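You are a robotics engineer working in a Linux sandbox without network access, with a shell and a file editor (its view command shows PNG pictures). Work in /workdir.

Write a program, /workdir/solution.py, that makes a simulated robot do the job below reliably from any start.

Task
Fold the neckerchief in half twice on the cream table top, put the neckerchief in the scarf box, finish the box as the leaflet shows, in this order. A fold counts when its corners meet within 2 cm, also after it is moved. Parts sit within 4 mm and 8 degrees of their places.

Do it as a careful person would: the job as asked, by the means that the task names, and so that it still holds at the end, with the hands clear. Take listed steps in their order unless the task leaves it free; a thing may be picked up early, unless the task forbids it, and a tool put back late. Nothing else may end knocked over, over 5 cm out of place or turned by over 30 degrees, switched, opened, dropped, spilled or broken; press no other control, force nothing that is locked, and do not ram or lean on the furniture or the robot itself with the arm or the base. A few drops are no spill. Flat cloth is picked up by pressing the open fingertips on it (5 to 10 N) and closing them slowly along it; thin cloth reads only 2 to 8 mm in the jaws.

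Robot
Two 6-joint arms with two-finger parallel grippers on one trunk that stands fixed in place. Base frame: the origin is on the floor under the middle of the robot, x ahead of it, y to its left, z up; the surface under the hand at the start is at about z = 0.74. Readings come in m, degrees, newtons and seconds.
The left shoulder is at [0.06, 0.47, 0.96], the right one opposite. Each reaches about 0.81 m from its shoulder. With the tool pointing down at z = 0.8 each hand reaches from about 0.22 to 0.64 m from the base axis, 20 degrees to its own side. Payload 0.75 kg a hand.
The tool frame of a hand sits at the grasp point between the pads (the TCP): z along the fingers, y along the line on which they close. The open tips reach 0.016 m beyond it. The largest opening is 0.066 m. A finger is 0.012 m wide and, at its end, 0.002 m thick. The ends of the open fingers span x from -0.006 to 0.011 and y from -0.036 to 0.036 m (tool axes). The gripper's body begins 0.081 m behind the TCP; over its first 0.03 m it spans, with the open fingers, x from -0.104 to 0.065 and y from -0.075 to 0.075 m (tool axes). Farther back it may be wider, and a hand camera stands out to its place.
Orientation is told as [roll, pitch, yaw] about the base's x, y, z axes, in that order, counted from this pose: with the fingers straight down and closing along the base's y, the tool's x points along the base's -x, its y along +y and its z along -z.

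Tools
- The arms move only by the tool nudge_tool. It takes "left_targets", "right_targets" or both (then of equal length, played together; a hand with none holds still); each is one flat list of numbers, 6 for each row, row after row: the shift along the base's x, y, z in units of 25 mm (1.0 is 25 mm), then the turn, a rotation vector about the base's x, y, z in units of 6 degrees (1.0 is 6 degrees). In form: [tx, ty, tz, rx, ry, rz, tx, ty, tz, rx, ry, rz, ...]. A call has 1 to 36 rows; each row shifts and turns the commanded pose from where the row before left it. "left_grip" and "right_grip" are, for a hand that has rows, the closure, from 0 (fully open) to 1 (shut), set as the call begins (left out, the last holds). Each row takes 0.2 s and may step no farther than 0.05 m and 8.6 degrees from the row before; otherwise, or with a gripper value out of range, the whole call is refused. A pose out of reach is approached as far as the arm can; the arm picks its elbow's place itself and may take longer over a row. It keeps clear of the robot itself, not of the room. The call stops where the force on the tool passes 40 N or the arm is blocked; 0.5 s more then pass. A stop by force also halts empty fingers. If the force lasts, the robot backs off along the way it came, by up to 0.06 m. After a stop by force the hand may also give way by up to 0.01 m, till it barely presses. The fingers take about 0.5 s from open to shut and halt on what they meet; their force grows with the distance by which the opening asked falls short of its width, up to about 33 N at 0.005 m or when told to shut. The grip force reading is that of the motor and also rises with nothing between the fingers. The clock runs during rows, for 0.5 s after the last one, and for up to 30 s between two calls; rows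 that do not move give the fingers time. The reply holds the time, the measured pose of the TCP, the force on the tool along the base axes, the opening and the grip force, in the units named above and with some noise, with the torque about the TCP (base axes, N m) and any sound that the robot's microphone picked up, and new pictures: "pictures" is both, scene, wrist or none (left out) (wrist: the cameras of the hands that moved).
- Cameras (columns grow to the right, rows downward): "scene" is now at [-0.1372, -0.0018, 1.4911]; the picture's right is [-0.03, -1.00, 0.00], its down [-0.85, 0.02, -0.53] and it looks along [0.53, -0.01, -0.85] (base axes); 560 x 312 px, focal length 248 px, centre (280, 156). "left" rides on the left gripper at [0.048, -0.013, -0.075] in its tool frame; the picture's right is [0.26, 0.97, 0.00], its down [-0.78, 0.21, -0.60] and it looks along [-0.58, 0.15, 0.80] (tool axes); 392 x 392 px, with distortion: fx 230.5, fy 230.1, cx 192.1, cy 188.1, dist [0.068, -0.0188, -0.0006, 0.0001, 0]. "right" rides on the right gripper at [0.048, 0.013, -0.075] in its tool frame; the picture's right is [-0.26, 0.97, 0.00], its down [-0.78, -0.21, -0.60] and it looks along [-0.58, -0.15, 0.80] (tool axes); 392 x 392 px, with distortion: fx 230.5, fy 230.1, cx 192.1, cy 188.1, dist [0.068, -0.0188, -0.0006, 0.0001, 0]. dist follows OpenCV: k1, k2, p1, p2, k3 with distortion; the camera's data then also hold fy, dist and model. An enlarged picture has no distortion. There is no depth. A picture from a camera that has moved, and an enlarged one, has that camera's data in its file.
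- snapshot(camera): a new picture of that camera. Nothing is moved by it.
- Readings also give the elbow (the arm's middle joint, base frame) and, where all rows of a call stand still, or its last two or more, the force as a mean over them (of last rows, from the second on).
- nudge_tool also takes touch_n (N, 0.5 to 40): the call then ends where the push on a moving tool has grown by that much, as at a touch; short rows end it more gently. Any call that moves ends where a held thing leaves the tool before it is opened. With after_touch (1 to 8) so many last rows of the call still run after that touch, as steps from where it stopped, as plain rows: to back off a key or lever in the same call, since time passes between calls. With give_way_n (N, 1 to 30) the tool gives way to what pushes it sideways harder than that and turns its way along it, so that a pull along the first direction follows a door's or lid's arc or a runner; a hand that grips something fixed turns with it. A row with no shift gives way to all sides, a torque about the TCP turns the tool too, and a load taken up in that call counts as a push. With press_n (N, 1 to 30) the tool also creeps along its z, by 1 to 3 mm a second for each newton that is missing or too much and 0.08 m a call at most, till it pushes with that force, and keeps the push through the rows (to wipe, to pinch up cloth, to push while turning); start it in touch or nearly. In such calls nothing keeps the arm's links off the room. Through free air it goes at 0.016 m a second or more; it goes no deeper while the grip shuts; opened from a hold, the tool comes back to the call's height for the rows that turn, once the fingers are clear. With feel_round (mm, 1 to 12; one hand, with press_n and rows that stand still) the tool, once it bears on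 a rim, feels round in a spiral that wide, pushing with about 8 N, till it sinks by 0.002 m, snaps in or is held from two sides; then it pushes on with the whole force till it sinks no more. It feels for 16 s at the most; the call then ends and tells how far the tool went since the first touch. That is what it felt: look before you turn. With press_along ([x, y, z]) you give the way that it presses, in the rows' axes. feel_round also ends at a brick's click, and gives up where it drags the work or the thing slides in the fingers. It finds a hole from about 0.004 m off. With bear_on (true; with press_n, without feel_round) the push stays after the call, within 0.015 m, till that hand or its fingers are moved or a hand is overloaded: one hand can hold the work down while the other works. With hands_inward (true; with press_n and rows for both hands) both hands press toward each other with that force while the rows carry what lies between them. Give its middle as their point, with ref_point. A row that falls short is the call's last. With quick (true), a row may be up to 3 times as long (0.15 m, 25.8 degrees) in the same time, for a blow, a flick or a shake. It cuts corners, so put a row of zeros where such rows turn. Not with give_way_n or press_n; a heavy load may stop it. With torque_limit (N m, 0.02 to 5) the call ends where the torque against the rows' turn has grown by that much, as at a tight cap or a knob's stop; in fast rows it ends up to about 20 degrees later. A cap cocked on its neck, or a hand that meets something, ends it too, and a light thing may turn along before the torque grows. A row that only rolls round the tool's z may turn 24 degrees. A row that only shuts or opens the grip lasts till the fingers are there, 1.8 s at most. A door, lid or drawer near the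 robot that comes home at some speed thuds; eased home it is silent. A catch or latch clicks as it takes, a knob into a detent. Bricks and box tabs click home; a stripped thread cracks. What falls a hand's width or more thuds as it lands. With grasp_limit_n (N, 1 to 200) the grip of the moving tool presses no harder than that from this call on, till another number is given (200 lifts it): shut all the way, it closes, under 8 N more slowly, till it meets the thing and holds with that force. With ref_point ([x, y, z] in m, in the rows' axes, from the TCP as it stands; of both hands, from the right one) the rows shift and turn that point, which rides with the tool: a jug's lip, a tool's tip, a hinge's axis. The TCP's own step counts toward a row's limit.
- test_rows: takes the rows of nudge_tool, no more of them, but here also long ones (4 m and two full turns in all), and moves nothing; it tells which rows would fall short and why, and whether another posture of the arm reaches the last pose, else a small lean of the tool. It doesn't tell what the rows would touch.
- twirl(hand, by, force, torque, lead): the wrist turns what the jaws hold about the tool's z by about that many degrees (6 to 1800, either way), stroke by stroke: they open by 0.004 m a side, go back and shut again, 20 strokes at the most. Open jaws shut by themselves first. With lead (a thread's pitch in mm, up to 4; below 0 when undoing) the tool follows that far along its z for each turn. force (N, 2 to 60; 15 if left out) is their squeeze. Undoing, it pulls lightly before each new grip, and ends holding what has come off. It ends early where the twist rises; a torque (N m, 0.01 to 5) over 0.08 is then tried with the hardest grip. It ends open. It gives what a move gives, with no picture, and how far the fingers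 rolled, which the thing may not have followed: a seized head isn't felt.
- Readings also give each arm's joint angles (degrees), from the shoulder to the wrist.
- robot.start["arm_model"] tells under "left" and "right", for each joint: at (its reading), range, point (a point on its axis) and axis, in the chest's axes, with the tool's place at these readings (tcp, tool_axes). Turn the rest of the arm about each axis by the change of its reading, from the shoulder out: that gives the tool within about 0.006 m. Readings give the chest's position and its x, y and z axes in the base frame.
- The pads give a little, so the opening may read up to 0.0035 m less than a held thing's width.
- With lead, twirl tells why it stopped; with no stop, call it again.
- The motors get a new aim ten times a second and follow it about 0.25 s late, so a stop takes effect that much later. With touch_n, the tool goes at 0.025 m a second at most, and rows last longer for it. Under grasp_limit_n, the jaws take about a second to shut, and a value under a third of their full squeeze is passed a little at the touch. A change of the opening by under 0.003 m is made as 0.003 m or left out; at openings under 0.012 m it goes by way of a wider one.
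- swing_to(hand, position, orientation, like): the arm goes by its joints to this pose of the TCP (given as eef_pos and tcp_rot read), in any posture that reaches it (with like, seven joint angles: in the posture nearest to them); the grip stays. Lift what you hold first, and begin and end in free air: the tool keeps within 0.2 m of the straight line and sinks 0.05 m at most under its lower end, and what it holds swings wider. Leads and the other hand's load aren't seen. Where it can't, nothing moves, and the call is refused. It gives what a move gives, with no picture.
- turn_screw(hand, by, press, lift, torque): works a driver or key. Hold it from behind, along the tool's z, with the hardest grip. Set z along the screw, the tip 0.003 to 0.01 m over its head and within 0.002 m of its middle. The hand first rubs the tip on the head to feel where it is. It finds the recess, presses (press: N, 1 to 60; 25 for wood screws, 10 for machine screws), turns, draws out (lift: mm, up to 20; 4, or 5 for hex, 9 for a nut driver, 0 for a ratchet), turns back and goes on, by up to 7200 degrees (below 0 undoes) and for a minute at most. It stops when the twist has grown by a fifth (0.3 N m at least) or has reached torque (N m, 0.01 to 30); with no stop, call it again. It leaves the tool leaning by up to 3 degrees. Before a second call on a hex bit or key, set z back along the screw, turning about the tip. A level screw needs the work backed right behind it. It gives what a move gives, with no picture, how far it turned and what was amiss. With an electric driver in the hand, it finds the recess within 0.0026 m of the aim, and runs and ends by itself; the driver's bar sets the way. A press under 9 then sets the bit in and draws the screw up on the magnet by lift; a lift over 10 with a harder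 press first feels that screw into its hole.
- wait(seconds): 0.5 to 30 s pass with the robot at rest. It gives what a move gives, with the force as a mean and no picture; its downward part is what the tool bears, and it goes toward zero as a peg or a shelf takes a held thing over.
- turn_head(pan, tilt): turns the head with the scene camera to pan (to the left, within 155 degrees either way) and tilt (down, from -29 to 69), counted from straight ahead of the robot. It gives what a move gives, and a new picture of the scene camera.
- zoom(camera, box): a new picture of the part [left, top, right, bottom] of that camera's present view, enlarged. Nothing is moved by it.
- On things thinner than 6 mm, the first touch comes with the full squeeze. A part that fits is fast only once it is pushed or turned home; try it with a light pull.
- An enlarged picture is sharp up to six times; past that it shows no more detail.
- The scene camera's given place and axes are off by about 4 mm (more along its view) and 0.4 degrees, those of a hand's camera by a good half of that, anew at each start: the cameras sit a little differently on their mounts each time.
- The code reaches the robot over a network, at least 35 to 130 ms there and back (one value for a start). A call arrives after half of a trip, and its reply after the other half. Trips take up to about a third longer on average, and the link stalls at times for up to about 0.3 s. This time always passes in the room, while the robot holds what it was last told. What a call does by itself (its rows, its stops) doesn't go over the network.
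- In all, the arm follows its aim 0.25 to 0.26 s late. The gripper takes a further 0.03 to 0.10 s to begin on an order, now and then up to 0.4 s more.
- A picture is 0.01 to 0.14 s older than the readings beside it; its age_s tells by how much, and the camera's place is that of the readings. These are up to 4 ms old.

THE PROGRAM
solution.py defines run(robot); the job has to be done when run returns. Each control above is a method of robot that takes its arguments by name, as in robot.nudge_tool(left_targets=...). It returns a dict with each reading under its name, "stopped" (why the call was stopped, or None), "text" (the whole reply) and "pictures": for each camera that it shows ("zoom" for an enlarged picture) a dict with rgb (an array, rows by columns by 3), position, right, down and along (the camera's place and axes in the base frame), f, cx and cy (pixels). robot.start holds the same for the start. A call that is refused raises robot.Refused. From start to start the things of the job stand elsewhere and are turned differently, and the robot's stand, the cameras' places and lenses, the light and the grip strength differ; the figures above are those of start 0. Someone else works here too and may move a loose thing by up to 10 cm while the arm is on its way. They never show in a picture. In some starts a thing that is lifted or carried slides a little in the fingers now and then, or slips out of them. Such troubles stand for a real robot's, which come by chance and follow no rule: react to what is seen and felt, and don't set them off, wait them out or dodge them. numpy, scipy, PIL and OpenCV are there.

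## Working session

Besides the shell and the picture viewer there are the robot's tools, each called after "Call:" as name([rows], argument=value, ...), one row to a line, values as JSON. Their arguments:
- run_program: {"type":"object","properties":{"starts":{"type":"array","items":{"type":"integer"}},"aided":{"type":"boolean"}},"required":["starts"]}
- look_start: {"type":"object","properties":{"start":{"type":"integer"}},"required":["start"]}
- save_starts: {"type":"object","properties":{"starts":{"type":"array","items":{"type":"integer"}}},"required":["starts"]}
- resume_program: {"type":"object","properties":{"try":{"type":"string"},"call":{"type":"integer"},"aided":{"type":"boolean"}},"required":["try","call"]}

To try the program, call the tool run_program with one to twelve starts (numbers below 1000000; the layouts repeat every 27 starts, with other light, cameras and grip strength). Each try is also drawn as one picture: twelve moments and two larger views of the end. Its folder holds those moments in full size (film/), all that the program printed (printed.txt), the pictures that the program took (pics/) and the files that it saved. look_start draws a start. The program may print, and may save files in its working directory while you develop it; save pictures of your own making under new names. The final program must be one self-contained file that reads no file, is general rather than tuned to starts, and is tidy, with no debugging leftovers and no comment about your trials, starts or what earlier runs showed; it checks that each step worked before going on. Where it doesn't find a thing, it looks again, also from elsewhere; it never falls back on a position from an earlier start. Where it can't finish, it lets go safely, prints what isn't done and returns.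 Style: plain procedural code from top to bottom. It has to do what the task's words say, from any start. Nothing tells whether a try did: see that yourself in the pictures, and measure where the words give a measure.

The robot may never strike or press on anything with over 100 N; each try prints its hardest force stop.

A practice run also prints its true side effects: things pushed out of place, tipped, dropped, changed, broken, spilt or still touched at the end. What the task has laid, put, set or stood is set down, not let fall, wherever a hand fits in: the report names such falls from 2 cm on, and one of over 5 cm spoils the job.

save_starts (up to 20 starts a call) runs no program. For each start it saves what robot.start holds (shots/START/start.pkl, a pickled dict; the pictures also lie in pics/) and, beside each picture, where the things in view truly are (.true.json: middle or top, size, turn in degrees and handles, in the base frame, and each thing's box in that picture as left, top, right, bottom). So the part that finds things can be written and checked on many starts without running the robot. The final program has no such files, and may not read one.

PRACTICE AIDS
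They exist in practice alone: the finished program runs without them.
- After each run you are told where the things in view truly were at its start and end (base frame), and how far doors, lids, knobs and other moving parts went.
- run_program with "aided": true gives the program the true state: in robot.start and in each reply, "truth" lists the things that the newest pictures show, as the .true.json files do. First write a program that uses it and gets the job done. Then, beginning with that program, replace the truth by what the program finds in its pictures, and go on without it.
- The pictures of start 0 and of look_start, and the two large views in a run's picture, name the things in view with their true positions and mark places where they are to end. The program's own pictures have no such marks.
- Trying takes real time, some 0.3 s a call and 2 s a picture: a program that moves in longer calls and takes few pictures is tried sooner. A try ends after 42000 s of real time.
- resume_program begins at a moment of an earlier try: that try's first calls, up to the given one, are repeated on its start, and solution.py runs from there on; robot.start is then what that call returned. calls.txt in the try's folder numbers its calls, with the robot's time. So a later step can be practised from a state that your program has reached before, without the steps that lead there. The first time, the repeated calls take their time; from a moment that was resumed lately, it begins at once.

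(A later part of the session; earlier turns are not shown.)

```bash
cd /workdir; cat dev/p7c_job.py; cat dev/m_g.py; cat dev/build.py; cat tmp/v131c.py
```

```text
# ---------------------------------------------------------------- the neckerchief, from the heap into the box

def corner_pinch(hand, sheet, wish):
    """(cost, spot) of the best pinch at a corner. Where there is room, it closes along the sheet's first edge."""
    choices = []
    for doubt, (way, farther) in enumerate(((sheet, 0.0), (sheet, 0.01), (flipped(sheet), 0.0))):
        xy = on_sheet(way, CORNER_HOLD + [farther, 0])
        cost, yaw, lean = pinch_choice(hand, xy, way[1], wish if way is sheet else None)
        choices.append((cost + 1.5 * doubt, (xy, yaw, lean)))
    return min(choices, key=lambda choice: choice[0])


def edge_pair(corners):
    """Pinches (xy, yaw, lean) for both hands at the two ends of one edge, and the way in which the cloth lies from it;
    None if there are none."""
    ways, best = [way for sheet in corners for way in (sheet, flipped(sheet))], (20.0, None)
    for left, right in ((left, right) for left in ways for right in ways if left[0, 1] > right[0, 1] - 0.12 and left is not right):
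        way = right[0] - left[0]
        if 0.3 < np.linalg.norm(way) < 0.41 and left[2] @ right[2] > 0.5 and min(left[1] @ unit(way), -right[1] @ unit(way)) > 0.8:
            ahead_of = wrap(bearing(way) + 90)
            costs, spots = zip(*(corner_pinch(hand, sheet, ahead_of) for hand, sheet in zip(HANDS, (left, right))))
            total = sum(costs) + abs(ahead_of) / 40 + 8 * (left[2] @ heading(ahead_of) < 0)
            best = min(best, (total, (dict(zip(HANDS, spots)), left[2])), key=lambda choice: choice[0])
    return best[1]


def spread_by_edge(plan, spots, inward, turn_round):
    """Lifts the cloth by two neighbouring corners and lays it out anew."""
    note("EDGE", spots)
    if not pinch_pair(plan, spots, False):
        return False
    left, right = (spots[hand][0] for hand in HANDS)
    ahead_of = wrap(bearing(right - left) + 90)
    yaws = {hand: 90 * round((yaw - ahead_of) / 90) for hand, (_, yaw, _) in spots.items()}
    half = hang_taut(yaws, dist(left, right) + 0.01)
    return half is not None and lay_flat(half, yaws, turn_round or inward @ heading(ahead_of) < 0)


def spread_from_heap(plan, failures):
    """Each hand turns so that the edge between them runs straight. Which edge that is at the older hold shows in the length:
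    a pinch gathers up some of the edge along which it closes."""
    holds = hang_by_two_corners(plan, failures)
    if holds is None:
        return False
    kept, last = holds

    def yaws(sense):
        return {hold["hand"]: hold["twist"] - SIDE[hold["hand"]] * 90 + 45 * way for hold, way in ((kept, sense), (last, last["sense"]))}
    sense, longer = SIDE[kept["hand"]], 0.035 * last["across"]
    half = hang_taut(yaws(sense), 0.35 + longer)
    if half is not None and kept["sense"] * np.sign(0.324 + longer - 2 * half) != sense:
        sense = -sense
        half = hang_taut(yaws(sense), 0.35 + longer)
    note("SENSE", kept["hand"], sense * SIDE[kept["hand"]], last["sense"] * SIDE[last["hand"]], last["across"], yaws(sense))
    return half is not None and lay_flat(half, yaws(sense))


def cloth_astray():
    """Whether much of the cloth lies on the box or the lid, or away from the middle of the table."""
    cartons = np.vstack([carton_blocks(name) for name in SHAPES])
    return len(W["cloth"]) > 0 and np.mean([abs(xy[1] - cloth_middle()) > 0.3 or xy[0] > 0.7 or clearance([above(xy, 0.0)], cartons) < 0
                                            for xy in W["cloth"]]) > 0.3


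def fetch_cloth(attempt):
    """Pinches the cloth where it lies, clear of the box's walls, and lifts it to the middle of the table."""
    middle, box = np.median(W["cloth"], axis=0), flat_frame(W["box"])
    hand = "right" if middle[1] < cloth_middle() else "left"
    in_box = np.abs(apply(np.linalg.inv(box), np.c_[W["cloth"], np.zeros(len(W["cloth"]))])[:, :2] - [-0.029, 0]).max(1) < 0.085
    for k in np.argsort(np.linalg.norm(W["cloth"] - middle, axis=1))[attempt % 3:]:
        xy, way = W["cloth"][k], W["box"][2] + 45 * (attempt % 4 // 2) + 90 * (attempt % 2)
        cost, yaw, lean = (0, wrap(way, 180), 0) if in_box[k] and hand == "right" else pinch_choice(hand, xy, heading(way))
        if cost < 3:
            hover({hand: (xy, yaw, lean)})
            way = [(*xy, 0.25, yaw), (*(xy + unit(shoulder(hand)[:2] - xy) * 0.05), 0.42, yaw),
                   (0.36, cloth_middle() + SIDE[hand] * 0.1, 0.4, outward(hand, (0.36, 0)))]
            return pinch({hand: (xy, yaw, lean)}, 0.005, False) and haul({hand: way})
    return False


def fold_point(plan, sheets, i):
    """Where the i-th line of nodes goes round the fold, and how much longer the print makes the half under it."""
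    j = max(j for k, j in sheets if k == i and j < 3)
    inner = on_sheet(sheets[i, j], NODES[[i, j]])
    rest = cloth_ends(plan, inner, sheets[i, j][2])
    point = inner + unit(sheets[i, j][2]) * rest
    return point, CLOTH - NODES[j] - rest - dist(point, on_sheet(sheets[i, 0], (NODES[i], 0)))


def lower_stripe_shows(plan, corner, u, v):
    """Whether white shows outside the upper layer's stripe at a corner, which is then short or tucked in."""
    uv, inner = patch((-0.015, 0.024), (-0.015, 0.024)), cv2.erode(cloth_outline(plan)[1], np.ones((5, 5)))
    return plan_sample(plan, plan["ink"] * inner, corner + uv[uv.min(1) < 0.008] @ [u, v]).max() > 0.55


def notch_at(plan, corner, u, v):
    """How much less the lower layer juts out at a corner than next to it. A deep notch tells that its tip is turned in."""
    fine = cloth_plan(plan["view"], corner - 0.07, corner + 0.07, cell=0.0005)
    red = plan_sample(fine, fine["red"], corner + np.moveaxis(np.mgrid[0:0.04:0.002, -0.03:0.008:0.0005], 0, -1) @ [u, v]) > 0.5
    juts = -0.0005 * red.argmax(1)
    return juts[8:].max() - np.median(juts[4:7])


def read_fold(plan, edges):
    """Of a cloth that is well folded once: the middles of its open edge and of its fold, and the way from the fold to
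    that edge. Otherwise None."""
    needed = (0, 0), (3, 0), (6, 0), (3, 1)
    edge = next((edge for edge in edges if all(node in edge for node in needed) and edge[3, 0][2][0] < -0.9), None)
    if edge is None or not 0.45 < share_covered(plan) < 0.58:
        return None
    ends = [(i, on_sheet(edge[i, 0], (u, 0)), way * edge[i, 0][1], edge[i, 0][2]) for i, u, way in ((0, 0, 1), (6, CLOTH, -1))]
    aside = 0                               # toward the middle of the lower layer
    for i, corner, u, v in ends:
        step, shear, longer = overhang(plan, corner, -v, u), overhang(plan, corner, -u, v), fold_point(plan, edge, i)[1]
        note("ONCE", np.array([step, shear, longer, lower_stripe_shows(plan, corner, u, v) / 1000, notch_at(plan, corner, u, v)]) * 1000)
        if not (-0.008 < step < 0.013 and shear < 0.01 and -0.005 < longer < 0.026):
            return None
        if lower_stripe_shows(plan, corner, u, v) or notch_at(plan, corner, u, v) > allowed(0.0058, 0.009):
            return None
        aside -= 0.4 * shear * u
    sheet = edge_middle(plan, edge)
    middle = on_sheet(sheet, (CLOTH / 2 + aside @ sheet[1], 0))
    return middle, fold_point(plan, edge, 3)[0], heading(bearing(sheet[1] * np.sign(sheet[1][1])) - 90)


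def read_square(plan, sheets):
    """Of a cloth that is well folded twice: its sheets, told so that v runs toward the last fold. Otherwise None."""
    if not all(node in sheets for node in ((0, 0), (0, 1), (1, 0), (1, 1))) or not 0.21 < share_covered(plan) < 0.31:
        return None
    turned = {(j, i): flipped(sheet) for (i, j), sheet in sheets.items()}
    sheets, turned = sorted((sheets, turned), key=lambda told: -np.linalg.det(told[1, 1][1:]))
    corner, u, v = sheets[0, 0]
    juts = overhang(plan, corner, -u, v), overhang(plan, corner, -v, u)
    longer = fold_point(plan, turned, 1)[1]
    note("TWICE", np.array([*juts, fold_point(plan, sheets, 1)[1], longer]) * 1000, share_covered(plan), bearing(-v))
    if not (corners_meet(juts) and -0.014 < longer < 0.02 and abs(wrap(bearing(-v) - 85)) < 40):
        return None
    return sheets if corners_meet(juts, corner_height(corner, u, v)) else None


def box_square(plan, sheets, attempt):
    """Takes the square next to its closed corner, which stands a little off the table, and draws it into the box."""
    sheet = sheets.get((2, 2), sheets[1, 1])
    inner = on_sheet(sheet, (CLOTH / 2 - (0.031, 0.019, 0.049)[attempt % 3], 0.15))
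    target = inner + unit(sheet[2]) * (cloth_ends(plan, inner, sheet[2]) - (0.014, 0.022, 0.009)[attempt // 3])
    box = locate_carton("box")[0]
    W["box"] = W["box"] if box is None else box
    return scoop(target, bearing(-sheet[2]) - 15) and draw_into_box(bearing(on_sheet(sheet, (CLOTH / 4, CLOTH / 4)) - target))


def cloth_boxed():
    """Whether the cloth lies folded in its compartment."""
    inside = [clearance([above(xy, 0.0)], carton_blocks("box")) < 0 for xy in W["cloth"]]
    square = square_in_box() if np.sum(inside) > 0.6 * len(inside) else None
    if square is None:
        return False
    meet("BOXED")
    shift, turned = square
    return CLOTH / 4 * abs(heading(turned)).sum() + abs(shift @ flat_frame(W["box"])[:2, :2]).max() < COMPARTMENT_HALF + 0.035


def next_step(done, failed):
    """Looks at the cloth and gives what comes next for it: a function and its arguments.

    `done` lists the earlier steps, and `failed` those that have failed since the last one that worked.
    """
    def fresh(step, times):
        return [earlier for earlier in done if earlier is not unfold_tips][-times:] != [step] * times
    if cloth_astray() or failed[-2:] == [next_step] * 2:
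        return fetch_cloth, done.count(fetch_cloth)
    plan = see_cloth()
    corners = [sheet for sheet, _ in find_corners(plan, 0.4)]
    edges = by_edges(flat_part(plan, corners))
    note("NODES", len(corners), len(edges[0]))
    true_state(plan)
    square = read_square(plan, edges[0]) if failed.count(box_square) < 9 else None
    if square is not None:
        return box_square, plan, square, failed.count(box_square)
    fold = read_fold(plan, edges) if fresh(second_fold, 3) else None
    if fold is not None:
        return second_fold, plan, *fold
    ears = [sheet for sheet in corners if sheet[1:, 0].sum() < 0 and dog_eared(plan, sheet)]
    if ears and share_covered(plan) > 0.62 and (done[-2:] + failed[-1:]).count(unfold_tips) < 2:
        return unfold_tips, plan, ears
    spots = middle_spots(plan, edges) if len(edges[0]) >= 35 and fresh(first_fold, 3) and not W.get("laid away") else None
    if spots is not None and not any(tucked_under(plan, sheet) for sheet in far_corners(edges)):
        return first_fold, plan, spots
    pair = edge_pair(corners) if fresh(spread_by_edge, 6) and failed.count(spread_by_edge) < 3 and share_covered(plan) > 0.62 else None
    if pair is not None:
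        return spread_by_edge, plan, *pair, spots is not None
    return spread_from_heap, plan, failed.count(spread_from_heap)


def fold_into_box():
    """Spreads and folds the cloth, anew whenever a fold is not good enough, till it lies folded in the box."""
    done, failed = [], []
    while len(failed) < 30:
        step = next_step
        try:
            clear_the_table()
            mark("look")
            if cloth_boxed():
                return
            step, *arguments = next_step(done, failed)
            if W["reply"]["time_s"] > PATIENCE and step not in (second_fold, box_square):
                break
            done.append(step)
            note("STEP", step.__name__)
            failed = [] if step(*arguments) else failed + [step]
            put_down()
        except Exception as trouble:
            note("TROUBLE", repr(trouble), where())
            failed.append(step)
            free_the_hands(trouble)
    raise Trouble("the neckerchief is not folded and in the box")


# ---------------------------------------------------------------- the job

def run(robot):
    W.clear()
    W.update(robot=robot, reply=robot.start, table=0.74, scene={"mount": np.eye(4)})
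    W["robot"] = Tap(robot)  # DEV
    load_arms(robot.start)
    stages = [(calibrate, "finding the box and its lid"), (fold_into_box, "folding the neckerchief and putting it in the box"),
              (pack_gifts, "putting the gifts in their pockets"), (close_box, "putting the lid on")]
    for k, (stage, _) in enumerate(stages):
        try:
            stage()
            note("DONE", stage.__name__)
            mark(stage.__name__)
            if stage is pack_gifts: meet("END")  # DEV
        except Exception as trouble:
            note("EXC", repr(trouble), where())
            free_the_hands(trouble)
            print("Not done: " + "; ".join(words for _, words in stages[k:]) + ".")
            return
    print("The neckerchief lies folded in the box, the gifts are in their pockets and the lid is on.")
def run(robot):
    V=[]
    try:
        if begin(robot): calibrate(); mark('cal')
        W['middle']=W['box'][1]+.385; W['cloth high']=.05
        clear_the_table(); mark('clear'); note(W['gifts'])
        for name in GIFTS:
            pack_gift(name)
        park(*HANDS); V.append(look_at([above(W['box'][:2]+[.12,.12],.03),above(W['box'][:2]+[.12,-.12],.03)],.02))
    except Exception as e:
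        import traceback; note('EXC',traceback.format_exc()[-600:])
    dump('x',V)
"""build.py main_file [mark.pkl] : concatenates dev/p*.py + main into solution.py"""
import sys,glob,zlib,base64,pickle
parts=sorted(glob.glob('/workdir/dev/p[1-7]*.py'))+['/workdir/dev/p8_dev.py']
src=''.join(open(p).read() for p in parts)
st={}
for f in sys.argv[2:]:
    b=open(f,'rb').read(); s,n=pickle.loads(b); print(f.split('/')[-2],'resume at call',n)
    s={k:v for k,v in s.items() if k!='overview'}; s['reply']={k:v for k,v in s['reply'].items() if k!='pictures'}
    st[tuple(s['reply']['left_joint angles'])+(s['reply']['time_s'],)]=base64.b64encode(zlib.compress(pickle.dumps((s,n)))).decode()
src+="STATE = %r\n"%st+open("/workdir/dev/x_util.py").read()+open(sys.argv[1]).read()
compile(src,'solution.py','exec')
open('/workdir/solution.py','w').write(src)
exec(open('/workdir/tmp/v131b.py').read().split('ims=[]')[0])
def pics(s,kind): return sorted(glob.glob('/workdir/runs/131_start%d/pics/*_%s.json'%(s,kind)),key=lambda f:-int(f.split('/')[-1].split('_')[0]))
b=np.array([.516,-.436]); ims=[]
for f in pics(1012,'zoom')[:140]:
    j=json.load(open(f)); p=proj(j,np.array([[b[0]+dx,b[1]+dy,.765] for dx in(-.03,.03) for dy in(-.04,.04)]))
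    if (p<0).any() or (p>[560,312]).any() or j['f']<1100: continue
    a=plan(f[:-4]+'png',j,b-[.055,.075],b+[.045,.075],.772,.0003)[:330,:500].copy(); cv2.putText(a,f.split('/')[-1],(5,15),0,.5,(0,255,255),1); ims.append(a)
print(len(ims)); ims=(ims+[ims[0]*0]*6)[:6]
cv2.imwrite('/workdir/tmp/a.png',np.vstack([np.hstack(ims[:3]),np.hstack(ims[3:])]))
# 1020: the last views of the square on the table, and the hand's views over the box
out=[]
for f in pics(1020,'right'):
    j=json.load(open(f)); c=np.array([.52,-.335,.748]); p=proj(j,c); d=c-np.array(j['position'])
    if d@np.array(j['along'])>0 and (p>25).all() and (p<367).all() and np.linalg.norm(d)<.3:
        a=plan(f[:-4]+'png',j,c[:2]-.06,c[:2]+.06,.748,.0004)[:300,:300].copy(); r=a.astype(float)
        if (r[...,2]>1.8*r[...,1]+10).mean()>.08: cv2.putText(a,f.split('/')[-1],(5,15),0,.5,(0,255,255),1); cv2.line(a,(10,290),(60,290),(255,255,255),2); out.append(a)
print(len(out)); out=(out[::max(len(out)//8,1)]+[np.zeros((300,300,3),np.uint8)]*8)[:8]
cv2.imwrite('/workdir/tmp/b.png',np.vstack([np.hstack(out[:4]),np.hstack(out[4:])]))
```

```bash
cd /workdir; cat dev/p3_see.py; cat dev/off.py
```

```text
# ---------------------------------------------------------------- finding the gifts

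# In the leaflet's order: the body's size, its redness and blueness, the hues (directions in the plane of these
# two) that it shows in light and shade, and its pocket's place across the box.
GIFTS = {
    "scent bottle": ((0.0385, 0.0205, 0.024), (0.36, 0.19), (-5, 48), 0.0905),
    "cedar block": ((0.0265, 0.0265, 0.031), (0.44, -0.27), (-52, -15), 0.0428),
    "ring case": ((0.0295, 0.0295, 0.030), (-0.50, -0.14), (160, 245), -0.0010),
    "guest soap": ((0.036, 0.026, 0.028), (0.15, 0.50), (45, 95), -0.0490),
    "lip balm": ((0.023, 0.023, 0.029), (0.17, -1.10), (-92, -66), -0.0945),
}
SEAMS = {"ring case": 0.0185, "lip balm": 0.0185}
POCKET_ROW, POCKET_TOP, POCKET_FLOOR = 0.123, 0.016, 0.004
ROUNDING = 0.002                            # radius of the gifts' edges
COMPASS = np.array([heading(angle) for angle in range(0, 360, 10)])


def gift_mask(view, name):
    """The pixels that have the gift's colour."""
    if "colour" not in view:
        view["colour"] = colour(view, blur=0.6)
    red, blue, light = view["colour"]
    _, own, (first, last), _ = GIFTS[name]
    share = np.hypot(red, blue) / np.linalg.norm(own)
    mask = ((np.degrees(np.arctan2(blue, red)) - first) % 360 < last - first) & (share > 0.4) & (share < 1.8)
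    if name == "scent bottle":              # red cloth next to white looks pink
        mask &= cv2.dilate((red > 0.72).astype(np.uint8), np.ones((5, 5))) == 0
    mask = cv2.morphologyEx(mask.astype(np.uint8), cv2.MORPH_OPEN, cv2.getStructuringElement(cv2.MORPH_CROSS, (3, 3)))
    if name == "guest soap":                # specks of the camera's grain on navy look purple
        labels = cv2.connectedComponents(mask)[1]
        mask &= np.bincount(labels.ravel(), (light > -1.0).ravel())[labels] > 14
    return mask


def pixel_size(view, point):
    return dist(view["T"][:3, 3], point) / view["f"][0]


def gift_patches(view, name):
    """Patches of the gift's colour and of about its size, likeliest first: (score, xy, pixels)."""
    size, own = GIFTS[name][:2]
    mask = gift_mask(view, name)
    band = (0.014 if name == "guest soap" else 0.005) / pixel_size(view, on_level(view, view["centre"], 0.02))
    count, labels = cv2.connectedComponents(cv2.dilate(mask, np.ones((int(np.clip(band, 3, 45)),) * 2)))
    patches = []
    for label in range(1, count):
        rows, columns = np.nonzero((labels == label) & (mask > 0))
        if len(rows) < 12:
            continue
        pixels = np.c_[columns, rows] + 0.5
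        xy = on_level(view, pixels.mean(0), size[2] / 2)[:2]
        whole = project(view, apply(flat_frame([*xy, 20]), block(*size[:2], 0, size[2])))
        areas = [cv2.contourArea(cv2.convexHull(p.astype(np.float32))) for p in (pixels, whole)]
        off = dist([np.median(part[rows, columns]) for part in view["colour"][:2]], own)
        if 0.2 < areas[0] / areas[1] < 1.5 and len(rows) > 0.4 * areas[0] and off < 0.25:
            patches.append((abs(np.log(areas[0] / areas[1] / 0.85)) + 5 * off, xy, pixels))
    return sorted(patches, key=lambda found: found[0])


def spread_of(view, points, rounding=0.0):
    """How far the picture of these points reaches in each direction, in pixels."""
    return (project(view, points) @ COMPASS.T).max(0) + rounding / pixel_size(view, points.mean(0))


def gift_misses(view, size, T, pixels):
    """By how much a gift's outline in the picture passes that of its model at the frame T."""
    core = block(size[0] - 2 * ROUNDING, size[1] - 2 * ROUNDING, ROUNDING, size[2] - ROUNDING)
    seen = (pixels @ COMPASS.T).max(0) + 0.5
    return (seen - spread_of(view, apply(T, core), ROUNDING)) * pixel_size(view, T[:3, 3])


def lenient(misses):
    """Misses in millimetres, weighted so that a hidden part of an outline counts for little."""
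    mm = misses * 1000
    return np.where(mm > 0, np.sqrt(2 * (np.hypot(1, mm) - 1)), -0.7 * np.sqrt(np.log1p((mm / 0.7) ** 2)))


def fit_gift(view, size, xy, pixels, height=0.0):
    """The place (x, y, yaw of the long side) that explains a patch best, and how badly it does."""
    fits = [least_squares(lambda p: lenient(gift_misses(view, size, flat_frame(p, height), pixels)), [*xy, yaw],
                          x_scale=[1e-3, 1e-3, 3.0], max_nfev=20)
            for yaw in range(0, 90 if size[0] == size[1] else 180, 30)]
    best = min(fits, key=lambda fit: fit.cost)
    return best.x, float(np.sqrt(np.mean(best.fun ** 2)))


def table_middle():
    """The y of the middle of the free part of the table, between the box and the lid."""
    return W["middle"]


def survey():
    """With the hands out of the way: notes where the box, the lid, the cloth and the gifts are."""
    park(*HANDS)
    look()
    for name in ("lid", "box"):
        place = find_carton(name, W["overview"])
        if place is not None and dist(place[:2], W[name][:2]) > 0.012 and (name == "lid" or dist(W["lid"][:2], W["box"][:2]) > 0.25):
            place = locate_carton(name)[0]
            W[name] = W[name] if place is None else place
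    y = table_middle()
    found, cloth = {}, []
    for side in (1, -1):
        view = look_at([above((x, y + side * across), 0.0) for x in (0.22, 0.8) for across in (-0.03, 0.68)])
        for name in GIFTS:
            for score, xy, _ in gift_patches(view, name):
                if 0.17 < xy[0] < 0.85 and abs(xy[1] - y) < 0.72:
                    on_lid = dist(xy, W["lid"][:2]) < 0.2 and clearance([above(xy, 0.0)], carton_blocks("lid")) < 0.01
                    found.setdefault(name, []).append((score + 2 * on_lid + 8 * max(xy[0] - 0.78, 0), tuple(xy)))
        rgb, seen = plan_of(view, (0.2, y - 0.7), (0.8, y + 0.7), 0.01, 0.005)
        cloth.append(seen & cloth_red(view, rgb))
    W["gifts"] = {name: np.array(min(places)[1]) for name, places in found.items() if min(places)[0] < 2.9}
    cover = cv2.resize((cloth[0] | cloth[1]).astype(np.float32), None, fx=0.25, fy=0.25, interpolation=cv2.INTER_AREA)
    W["cloth"] = np.argwhere(cover > 0.2) * 0.02 + [0.208, y - 0.692]


def cloth_red(view, rgb=None):
    red, blue, _ = colour(view, rgb, 0.6)
    return (red > 0.58) & (blue > -0.08)


def support(view, pixels):
    """The height of what a gift seen at these pixels stands on (the lid, the box's insert or floor, the table), and its xy."""
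    for name, height, start in (("lid", LID_HIGH, -1.0), ("box", POCKET_TOP, POCKET_ROW - 0.029), ("box", 0.011, -1.0)):
        xy = on_level(view, pixels.mean(0), height + 0.014)[:2]
        local = apply(np.linalg.inv(flat_frame(W[name])), [*xy, 0])[:2]
        if local[0] > start and (abs(local) < SHAPES[name][0, :2]).all():
            return height, xy
    return 0.0, on_level(view, pixels.mean(0), 0.014)[:2]


def stances(name):
    """The gift's size and its own frame (z toward its top): as it stands, as it lies with its top along x, and upside down."""
    length, width, high = GIFTS[name][0]
    on_side = (high, length, width), frame([-high / 2, 0, width / 2], [[0, 0, 1], [1, 0, 0], [0, 1, 0]])
    on_end = (high, width, length), frame([-high / 2, 0, length / 2], [[0, 0, 1], [0, 1, 0], [-1, 0, 0]])
    on_top = (length, width, high), frame([0, 0, high], FINGERS_DOWN)
    return [((length, width, high), np.eye(4)), on_side] + [on_end] * (length != width) + [on_top] * (name in SEAMS)


def top_shows(view, name, own):
    """How clearly the cap, or the seam under the gift's lid, shows where it is due for this frame of the gift: 0 to 1."""
    width, (red, blue, light) = GIFTS[name][0][1], view["colour"]
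    if name == "scent bottle":
        return float(np.mean(sample(blue, project(view, apply(own, block(0.006, 0.006, 0.028, 0.032)))) < -0.3))
    if name not in SEAMS:
        return 0.0
    eye, marks = apply(np.linalg.inv(own), view["T"][:3, 3]), []
    for face in COMPASS[::9]:
        if unit(eye)[:2] @ face > 0.25:
            line = face * width / 2 + np.linspace(-0.3, 0.3, 9)[:, None] * width * face[::-1]
            image = red if name == "ring case" else -light
            profile = np.array([sample(image, project(view, apply(own, np.c_[line, np.full(9, z)]))).mean()
                                for z in SEAMS[name] + np.arange(-0.005, 0.0051, 0.0005)])
            marks.append((profile[6:-6] - np.maximum(profile[:-12], profile[12:])).max())
    return float(np.clip(max(marks, default=0) / 0.1, 0, 1))


def gift_in(view, name, near, within):
    """The gift as this picture shows it within some distance of `near`, or None."""
    fits = []
    for _, _, pixels in gift_patches(view, name)[:3]:
        height, xy = support(view, pixels)
        for lying, (size, own) in enumerate(stances(name) if dist(xy, near[:2]) < within else []):
            fitted, miss = fit_gift(view, size, xy, pixels, height)
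            for yaw in range(0, 360 if lying else 1, 90 if abs(size[0] - size[1]) < 0.002 else 180):
                place = fitted + [0, 0, yaw]
                doubt = miss - 0.6 * top_shows(view, name, flat_frame(place, height) @ own) + 0.35 * (lying > 0)
                fits.append({"name": name, "size": size, "place": place, "height": height, "lying": lying > 0, "miss": miss, "doubt": doubt})
    gift = min((fit for fit in fits if fit["miss"] < (2.5 if fit["height"] else 1.4)), key=lambda fit: fit["doubt"], default=None)
    note("gift_in", name, view["camera"], gift and (gift["place"], gift["height"], "LYING" * gift["lying"], "%.2f" % gift["miss"]))
    W["fits"] = fits  # DEV
    return gift
"""offline helper: from off import *"""
import glob,pickle,json,sys
for _p in sorted(glob.glob('/workdir/dev/p[1-7]*.py')): exec(compile(open(_p).read(),_p,'exec'))
np.set_printoptions(precision=3,suppress=True,linewidth=200)
def note(*a): print(*a)
def mark(*a): pass
def dump(*a): pass
def meet(*a): pass
def loadpic(base):
    p=json.load(open(base+'.json')); p['rgb']=cv2.imread(base+'.png')[...,::-1].copy()
    for k in('position','right','down','along'): p[k]=np.array(p[k])
    return p
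def start(s):
    d=pickle.load(open(f'/workdir/shots/{s}/start.pkl','rb'))
    W.update(reply=d,table=.74,scene={'mount':np.eye(4)}); load_arms(d)
    v=view_of(d['pictures']['scene'],'scene'); learn_tint(v); W['overview']=v
    T={t['name']:t for t in json.load(open(f'/workdir/shots/{s}/pics/000_scene.true.json'))['things'] if 'centre' in t}
    return v,T
def load(f):
    obj,st,T=pickle.load(open(f,'rb')); W.update(st); return obj,T
def montage(path,ims,cols,sc=1):
    ims=[cv2.resize(np.ascontiguousarray(i),None,fx=sc,fy=sc,interpolation=cv2.INTER_AREA if sc<1 else cv2.INTER_CUBIC) if sc!=1 else i for i in ims]
    ims=[np.dstack([i]*3) if i.ndim==2 else i for i in ims]
    H=max(i.shape[0] for i in ims); Wd=max(i.shape[1] for i in ims)
    ims=[cv2.copyMakeBorder(np.ascontiguousarray(i),0,H-i.shape[0]+2,0,Wd-i.shape[1]+2,0) for i in ims]
    while len(ims)%cols: ims.append(ims[0]*0)
    cv2.imwrite(path,np.vstack([np.hstack(ims[i:i+cols]) for i in range(0,len(ims),cols)])[...,::-1])
def draw_corners(v,plan,corners,T=None,sc=1.0):
    lo=plan['low']; hi=lo+np.array(plan['ink'].shape)*plan['cell']; c=.0015/sc
    im=plan_of(v,lo,hi,.002,c)[0][::-1,::-1].copy()
    def px(p): q=(np.asarray(p)[:2]-lo)/c; return (int(im.shape[1]-1-q[1]),int(im.shape[0]-1-q[0]))
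    for sh,m in corners:
        for k in (1,2): cv2.line(im,px(sh[0]),px(sh[0]+.07*sh[k]),(0,255,0) if m<.5 else (0,160,255),1)
        cv2.putText(im,'%.2f'%m,px(sh[0]),0,.45,(0,0,0),1)
    if T and 'neckerchief' in T:
        for p in T['neckerchief']['own_corners']: cv2.circle(im,px(p),3,(0,255,255),1)
    return im
def draw_nodes(v,plan,sheets,T=None,sc=1.0):
    im=draw_corners(v,plan,[],T,sc); lo=plan['low']; c=.0015/sc
    def px(p): q=(np.asarray(p)[:2]-lo)/c; return (int(im.shape[1]-1-q[1]),int(im.shape[0]-1-q[0]))
    for n,sh in sheets.items():
        p=on_sheet(sh,NODES[list(n)])
        for k in (1,2): cv2.line(im,px(p-.012*sh[k]),px(p+.012*sh[k]),(0,255,0),1)
    return im
def margins(grips,path,show=True):
    worst={}
    for h in HANDS:
        poses=[bar_poses(grips,*p)[h] for p in path]; q=solve_arm(h,poses[0],None,-30); out=[]
        for A,B in zip(poses,poses[1:]):
            Q=[]
            for t in np.linspace(0,1,7)[1:]:
                q=None if q is None else solve_arm(h,between(A,B,t),q,-60)
                if q is not None: Q.append(np.degrees(q))
            if q is None: out.append((-99,'X')); continue
            Q=np.array(Q); c=clearance(gripper_points(B,0),np.array([PLATE]))
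            m=[Q[:,2].min()-20,Q[:,4].min()-8,126-Q[:,4].max(),175-abs(Q[:,5]).max(),175-abs(Q[:,3]).max(),c*1000,70-Q[:,1].max()]
            out.append((round(min(m)),'espRfPh'[int(np.argmin(m))]))
        if show: print(h,' '.join('%d%s'%o for o in out))
        worst[h]=min(out)
    return worst
def run_dir(r): return '/workdir/runs/%s_start%s'%tuple(r.split('_'))
def zoom_at(d,call):
    """the zoom picture taken at (or last before) this call; W must be loaded"""
    z=[int(l.split()[0]) for l in open(d+'/calls.txt') if l.split()[-1]=='zoom']; P=sorted(glob.glob(d+'/pics/*_zoom.png'),key=lambda f:int(f.split('/')[-1].split('_')[0]))
    k=max(i for i,c in enumerate(z) if c<=call)
    return view_of(loadpic(P[k][:-4]),'scene')
def near(r,call,kind):
    F=[f for f in glob.glob(run_dir(r)+'/[0-9]*_%s.pkl'%kind) if int(f.split('/')[-1].split('_')[0])<=int(call)]
    return max(F,key=lambda f:int(f.split('/')[-1].split('_')[0]))
```

```bash
cd /workdir; cat tmp/v131b.py; ls runs/131_start1012 | head; tail -5 runs/131_start1012/calls.txt; cat runs/131_start1012/printed.txt; grep -n "zoom" runs/131_start1012/calls.txt | tail -40 | tr '\n' ';'; ls runs/131_start1012/pics | sort -n | tail -90 | grep png | tr '\n' ' '
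```

```text
import glob,json,numpy as np,cv2
B={1000:(.388,-.388),1002:(.388,-.387),1005:(.385,-.487),1007:(.388,-.389),1009:(.385,-.386),1012:(.393,-.387),1014:(.385,-.338),1016:(.384,-.388),1019:(.386,-.292),1020:(.463,-.437),1024:(.384,-.385)}
def proj(j,P):
    d=P-np.array(j['position']); z=d@np.array(j['along'])
    return np.stack([d@np.array(j['right'])/z*j['f']+j['cx'],d@np.array(j['down'])/z*j['f']+j['cy']],-1)-.5
def plan(f,j,lo,hi,z,cell):
    x,y=np.meshgrid(np.arange(hi[0],lo[0],-cell),np.arange(hi[1],lo[1],-cell),indexing='ij'); p=proj(j,np.stack([x,y,x*0+z],-1)).astype(np.float32)
    return cv2.remap(cv2.imread(f),p[...,0],p[...,1],cv2.INTER_CUBIC)
ims=[];cor=[]
for s,b in B.items():
    b=np.array(b); found=[]
    for f in sorted(glob.glob('/workdir/runs/131_start%d/pics/*_zoom.json'%s),key=lambda f:-int(f.split('/')[-1].split('_')[0]))[:260]:
        j=json.load(open(f)); p=proj(j,np.array([[b[0]+dx,b[1]+dy,.75] for dx in(-.13,.15) for dy in(-.125,.125)]))
        if (p<0).any() or (p>[560,312]).any(): continue
        a=plan(f[:-4]+'png',j,b-[.1,.06],b+[.04,.06],.748,.004).astype(float)
        if (a[...,2]>1.8*a[...,1]).mean()>.4: found.append((f[:-4]+'png',j))
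    f,j=found[0]; a=plan(f,j,b-[.17,.14],b+[.17,.14],.765,.0011)[:305,:250].copy(); cv2.putText(a,str(s),(100,298),0,.5,(0,0,0),2); ims.append(a)
    if s in(1005,1020):
        f,j=max(found,key=lambda e:e[1]['f']); a=plan(f,j,b+[.01,.045],b+[.11,.145],.748,.0004)[:250,:250].copy()
        cv2.line(a,(10,240),(60,240),(255,255,255),2); cv2.putText(a,'20 mm  %d'%s,(65,244),0,.45,(255,255,255),1); cor.append(a)
ims+=[ims[0]*0]
cv2.imwrite('/workdir/tmp/a.png',np.vstack([np.hstack(ims[:6]),np.hstack(ims[6:])])); cv2.imwrite('/workdir/tmp/b.png',cv2.resize(np.hstack(cor),None,fx=2,fy=2))
calls.txt
film
film.png
pics
printed.txt
solution.py
2623 4835.5 s zoom
2624 4835.9 s zoom
2625 4836.0 s zoom
2626 4836.1 s snapshot
2627 4836.5 s zoom
The neckerchief lies folded in the box, the gifts are in their pockets and the lid is on.
2376:2376 4530.9 s zoom;2377:2377 4530.9 s zoom;2380:2380 4531.9 s zoom;2381:2381 4532.0 s zoom;2382:2382 4532.1 s zoom;2383:2383 4532.2 s zoom;2418:2418 4579.8 s zoom;2419:2419 4579.8 s zoom;2421:2421 4580.7 s zoom;2422:2422 4580.8 s zoom;2423:2423 4580.9 s zoom;2450:2450 4623.6 s zoom;2451:2451 4623.6 s zoom;2453:2453 4624.5 s zoom;2454:2454 4624.6 s zoom;2455:2455 4624.7 s zoom;2486:2486 4668.8 s zoom;2487:2487 4668.9 s zoom;2489:2489 4669.7 s zoom;2490:2490 4669.8 s zoom;2491:2491 4669.9 s zoom;2522:2522 4717.9 s zoom;2523:2523 4718.0 s zoom;2525:2525 4718.8 s zoom;2526:2526 4718.9 s zoom;2527:2527 4719.0 s zoom;2558:2558 4757.0 s zoom;2559:2559 4757.1 s zoom;2561:2561 4758.1 s zoom;2562:2562 4758.3 s zoom;2564:2564 4758.7 s zoom;2585:2585 4790.8 s zoom;2586:2586 4791.2 s zoom;2587:2587 4791.3 s zoom;2589:2589 4791.8 s zoom;2591:2591 4792.1 s zoom;2623:2623 4835.5 s zoom;2624:2624 4835.9 s zoom;2625:2625 4836.0 s zoom;2627:2627 4836.5 s zoom;2512_right.png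 2540_scene.png 2541_zoom.png 2542_zoom.png 2543_scene.png 2544_zoom.png 2545_zoom.png 2546_zoom.png 2548_right.png 2576_scene.png 2577_zoom.png 2578_zoom.png 2579_scene.png 2580_zoom.png 2581_zoom.png 2582_zoom.png 2584_right.png 2612_scene.png 2613_zoom.png 2614_zoom.png 2615_scene.png 2616_zoom.png 2617_zoom.png 2618_scene.png 2619_zoom.png 2621_left.png 2626_left.png 2638_scene.png 2639_scene.png 2640_zoom.png 2641_zoom.png 2642_zoom.png 2643_scene.png 2644_zoom.png 2645_scene.png 2646_zoom.png 2648_right.png 2653_right.png 2676_scene.png 2677_scene.png 2678_zoom.png 2679_zoom.png 2680_zoom.png 2681_scene.png 2682_zoom.png 
```

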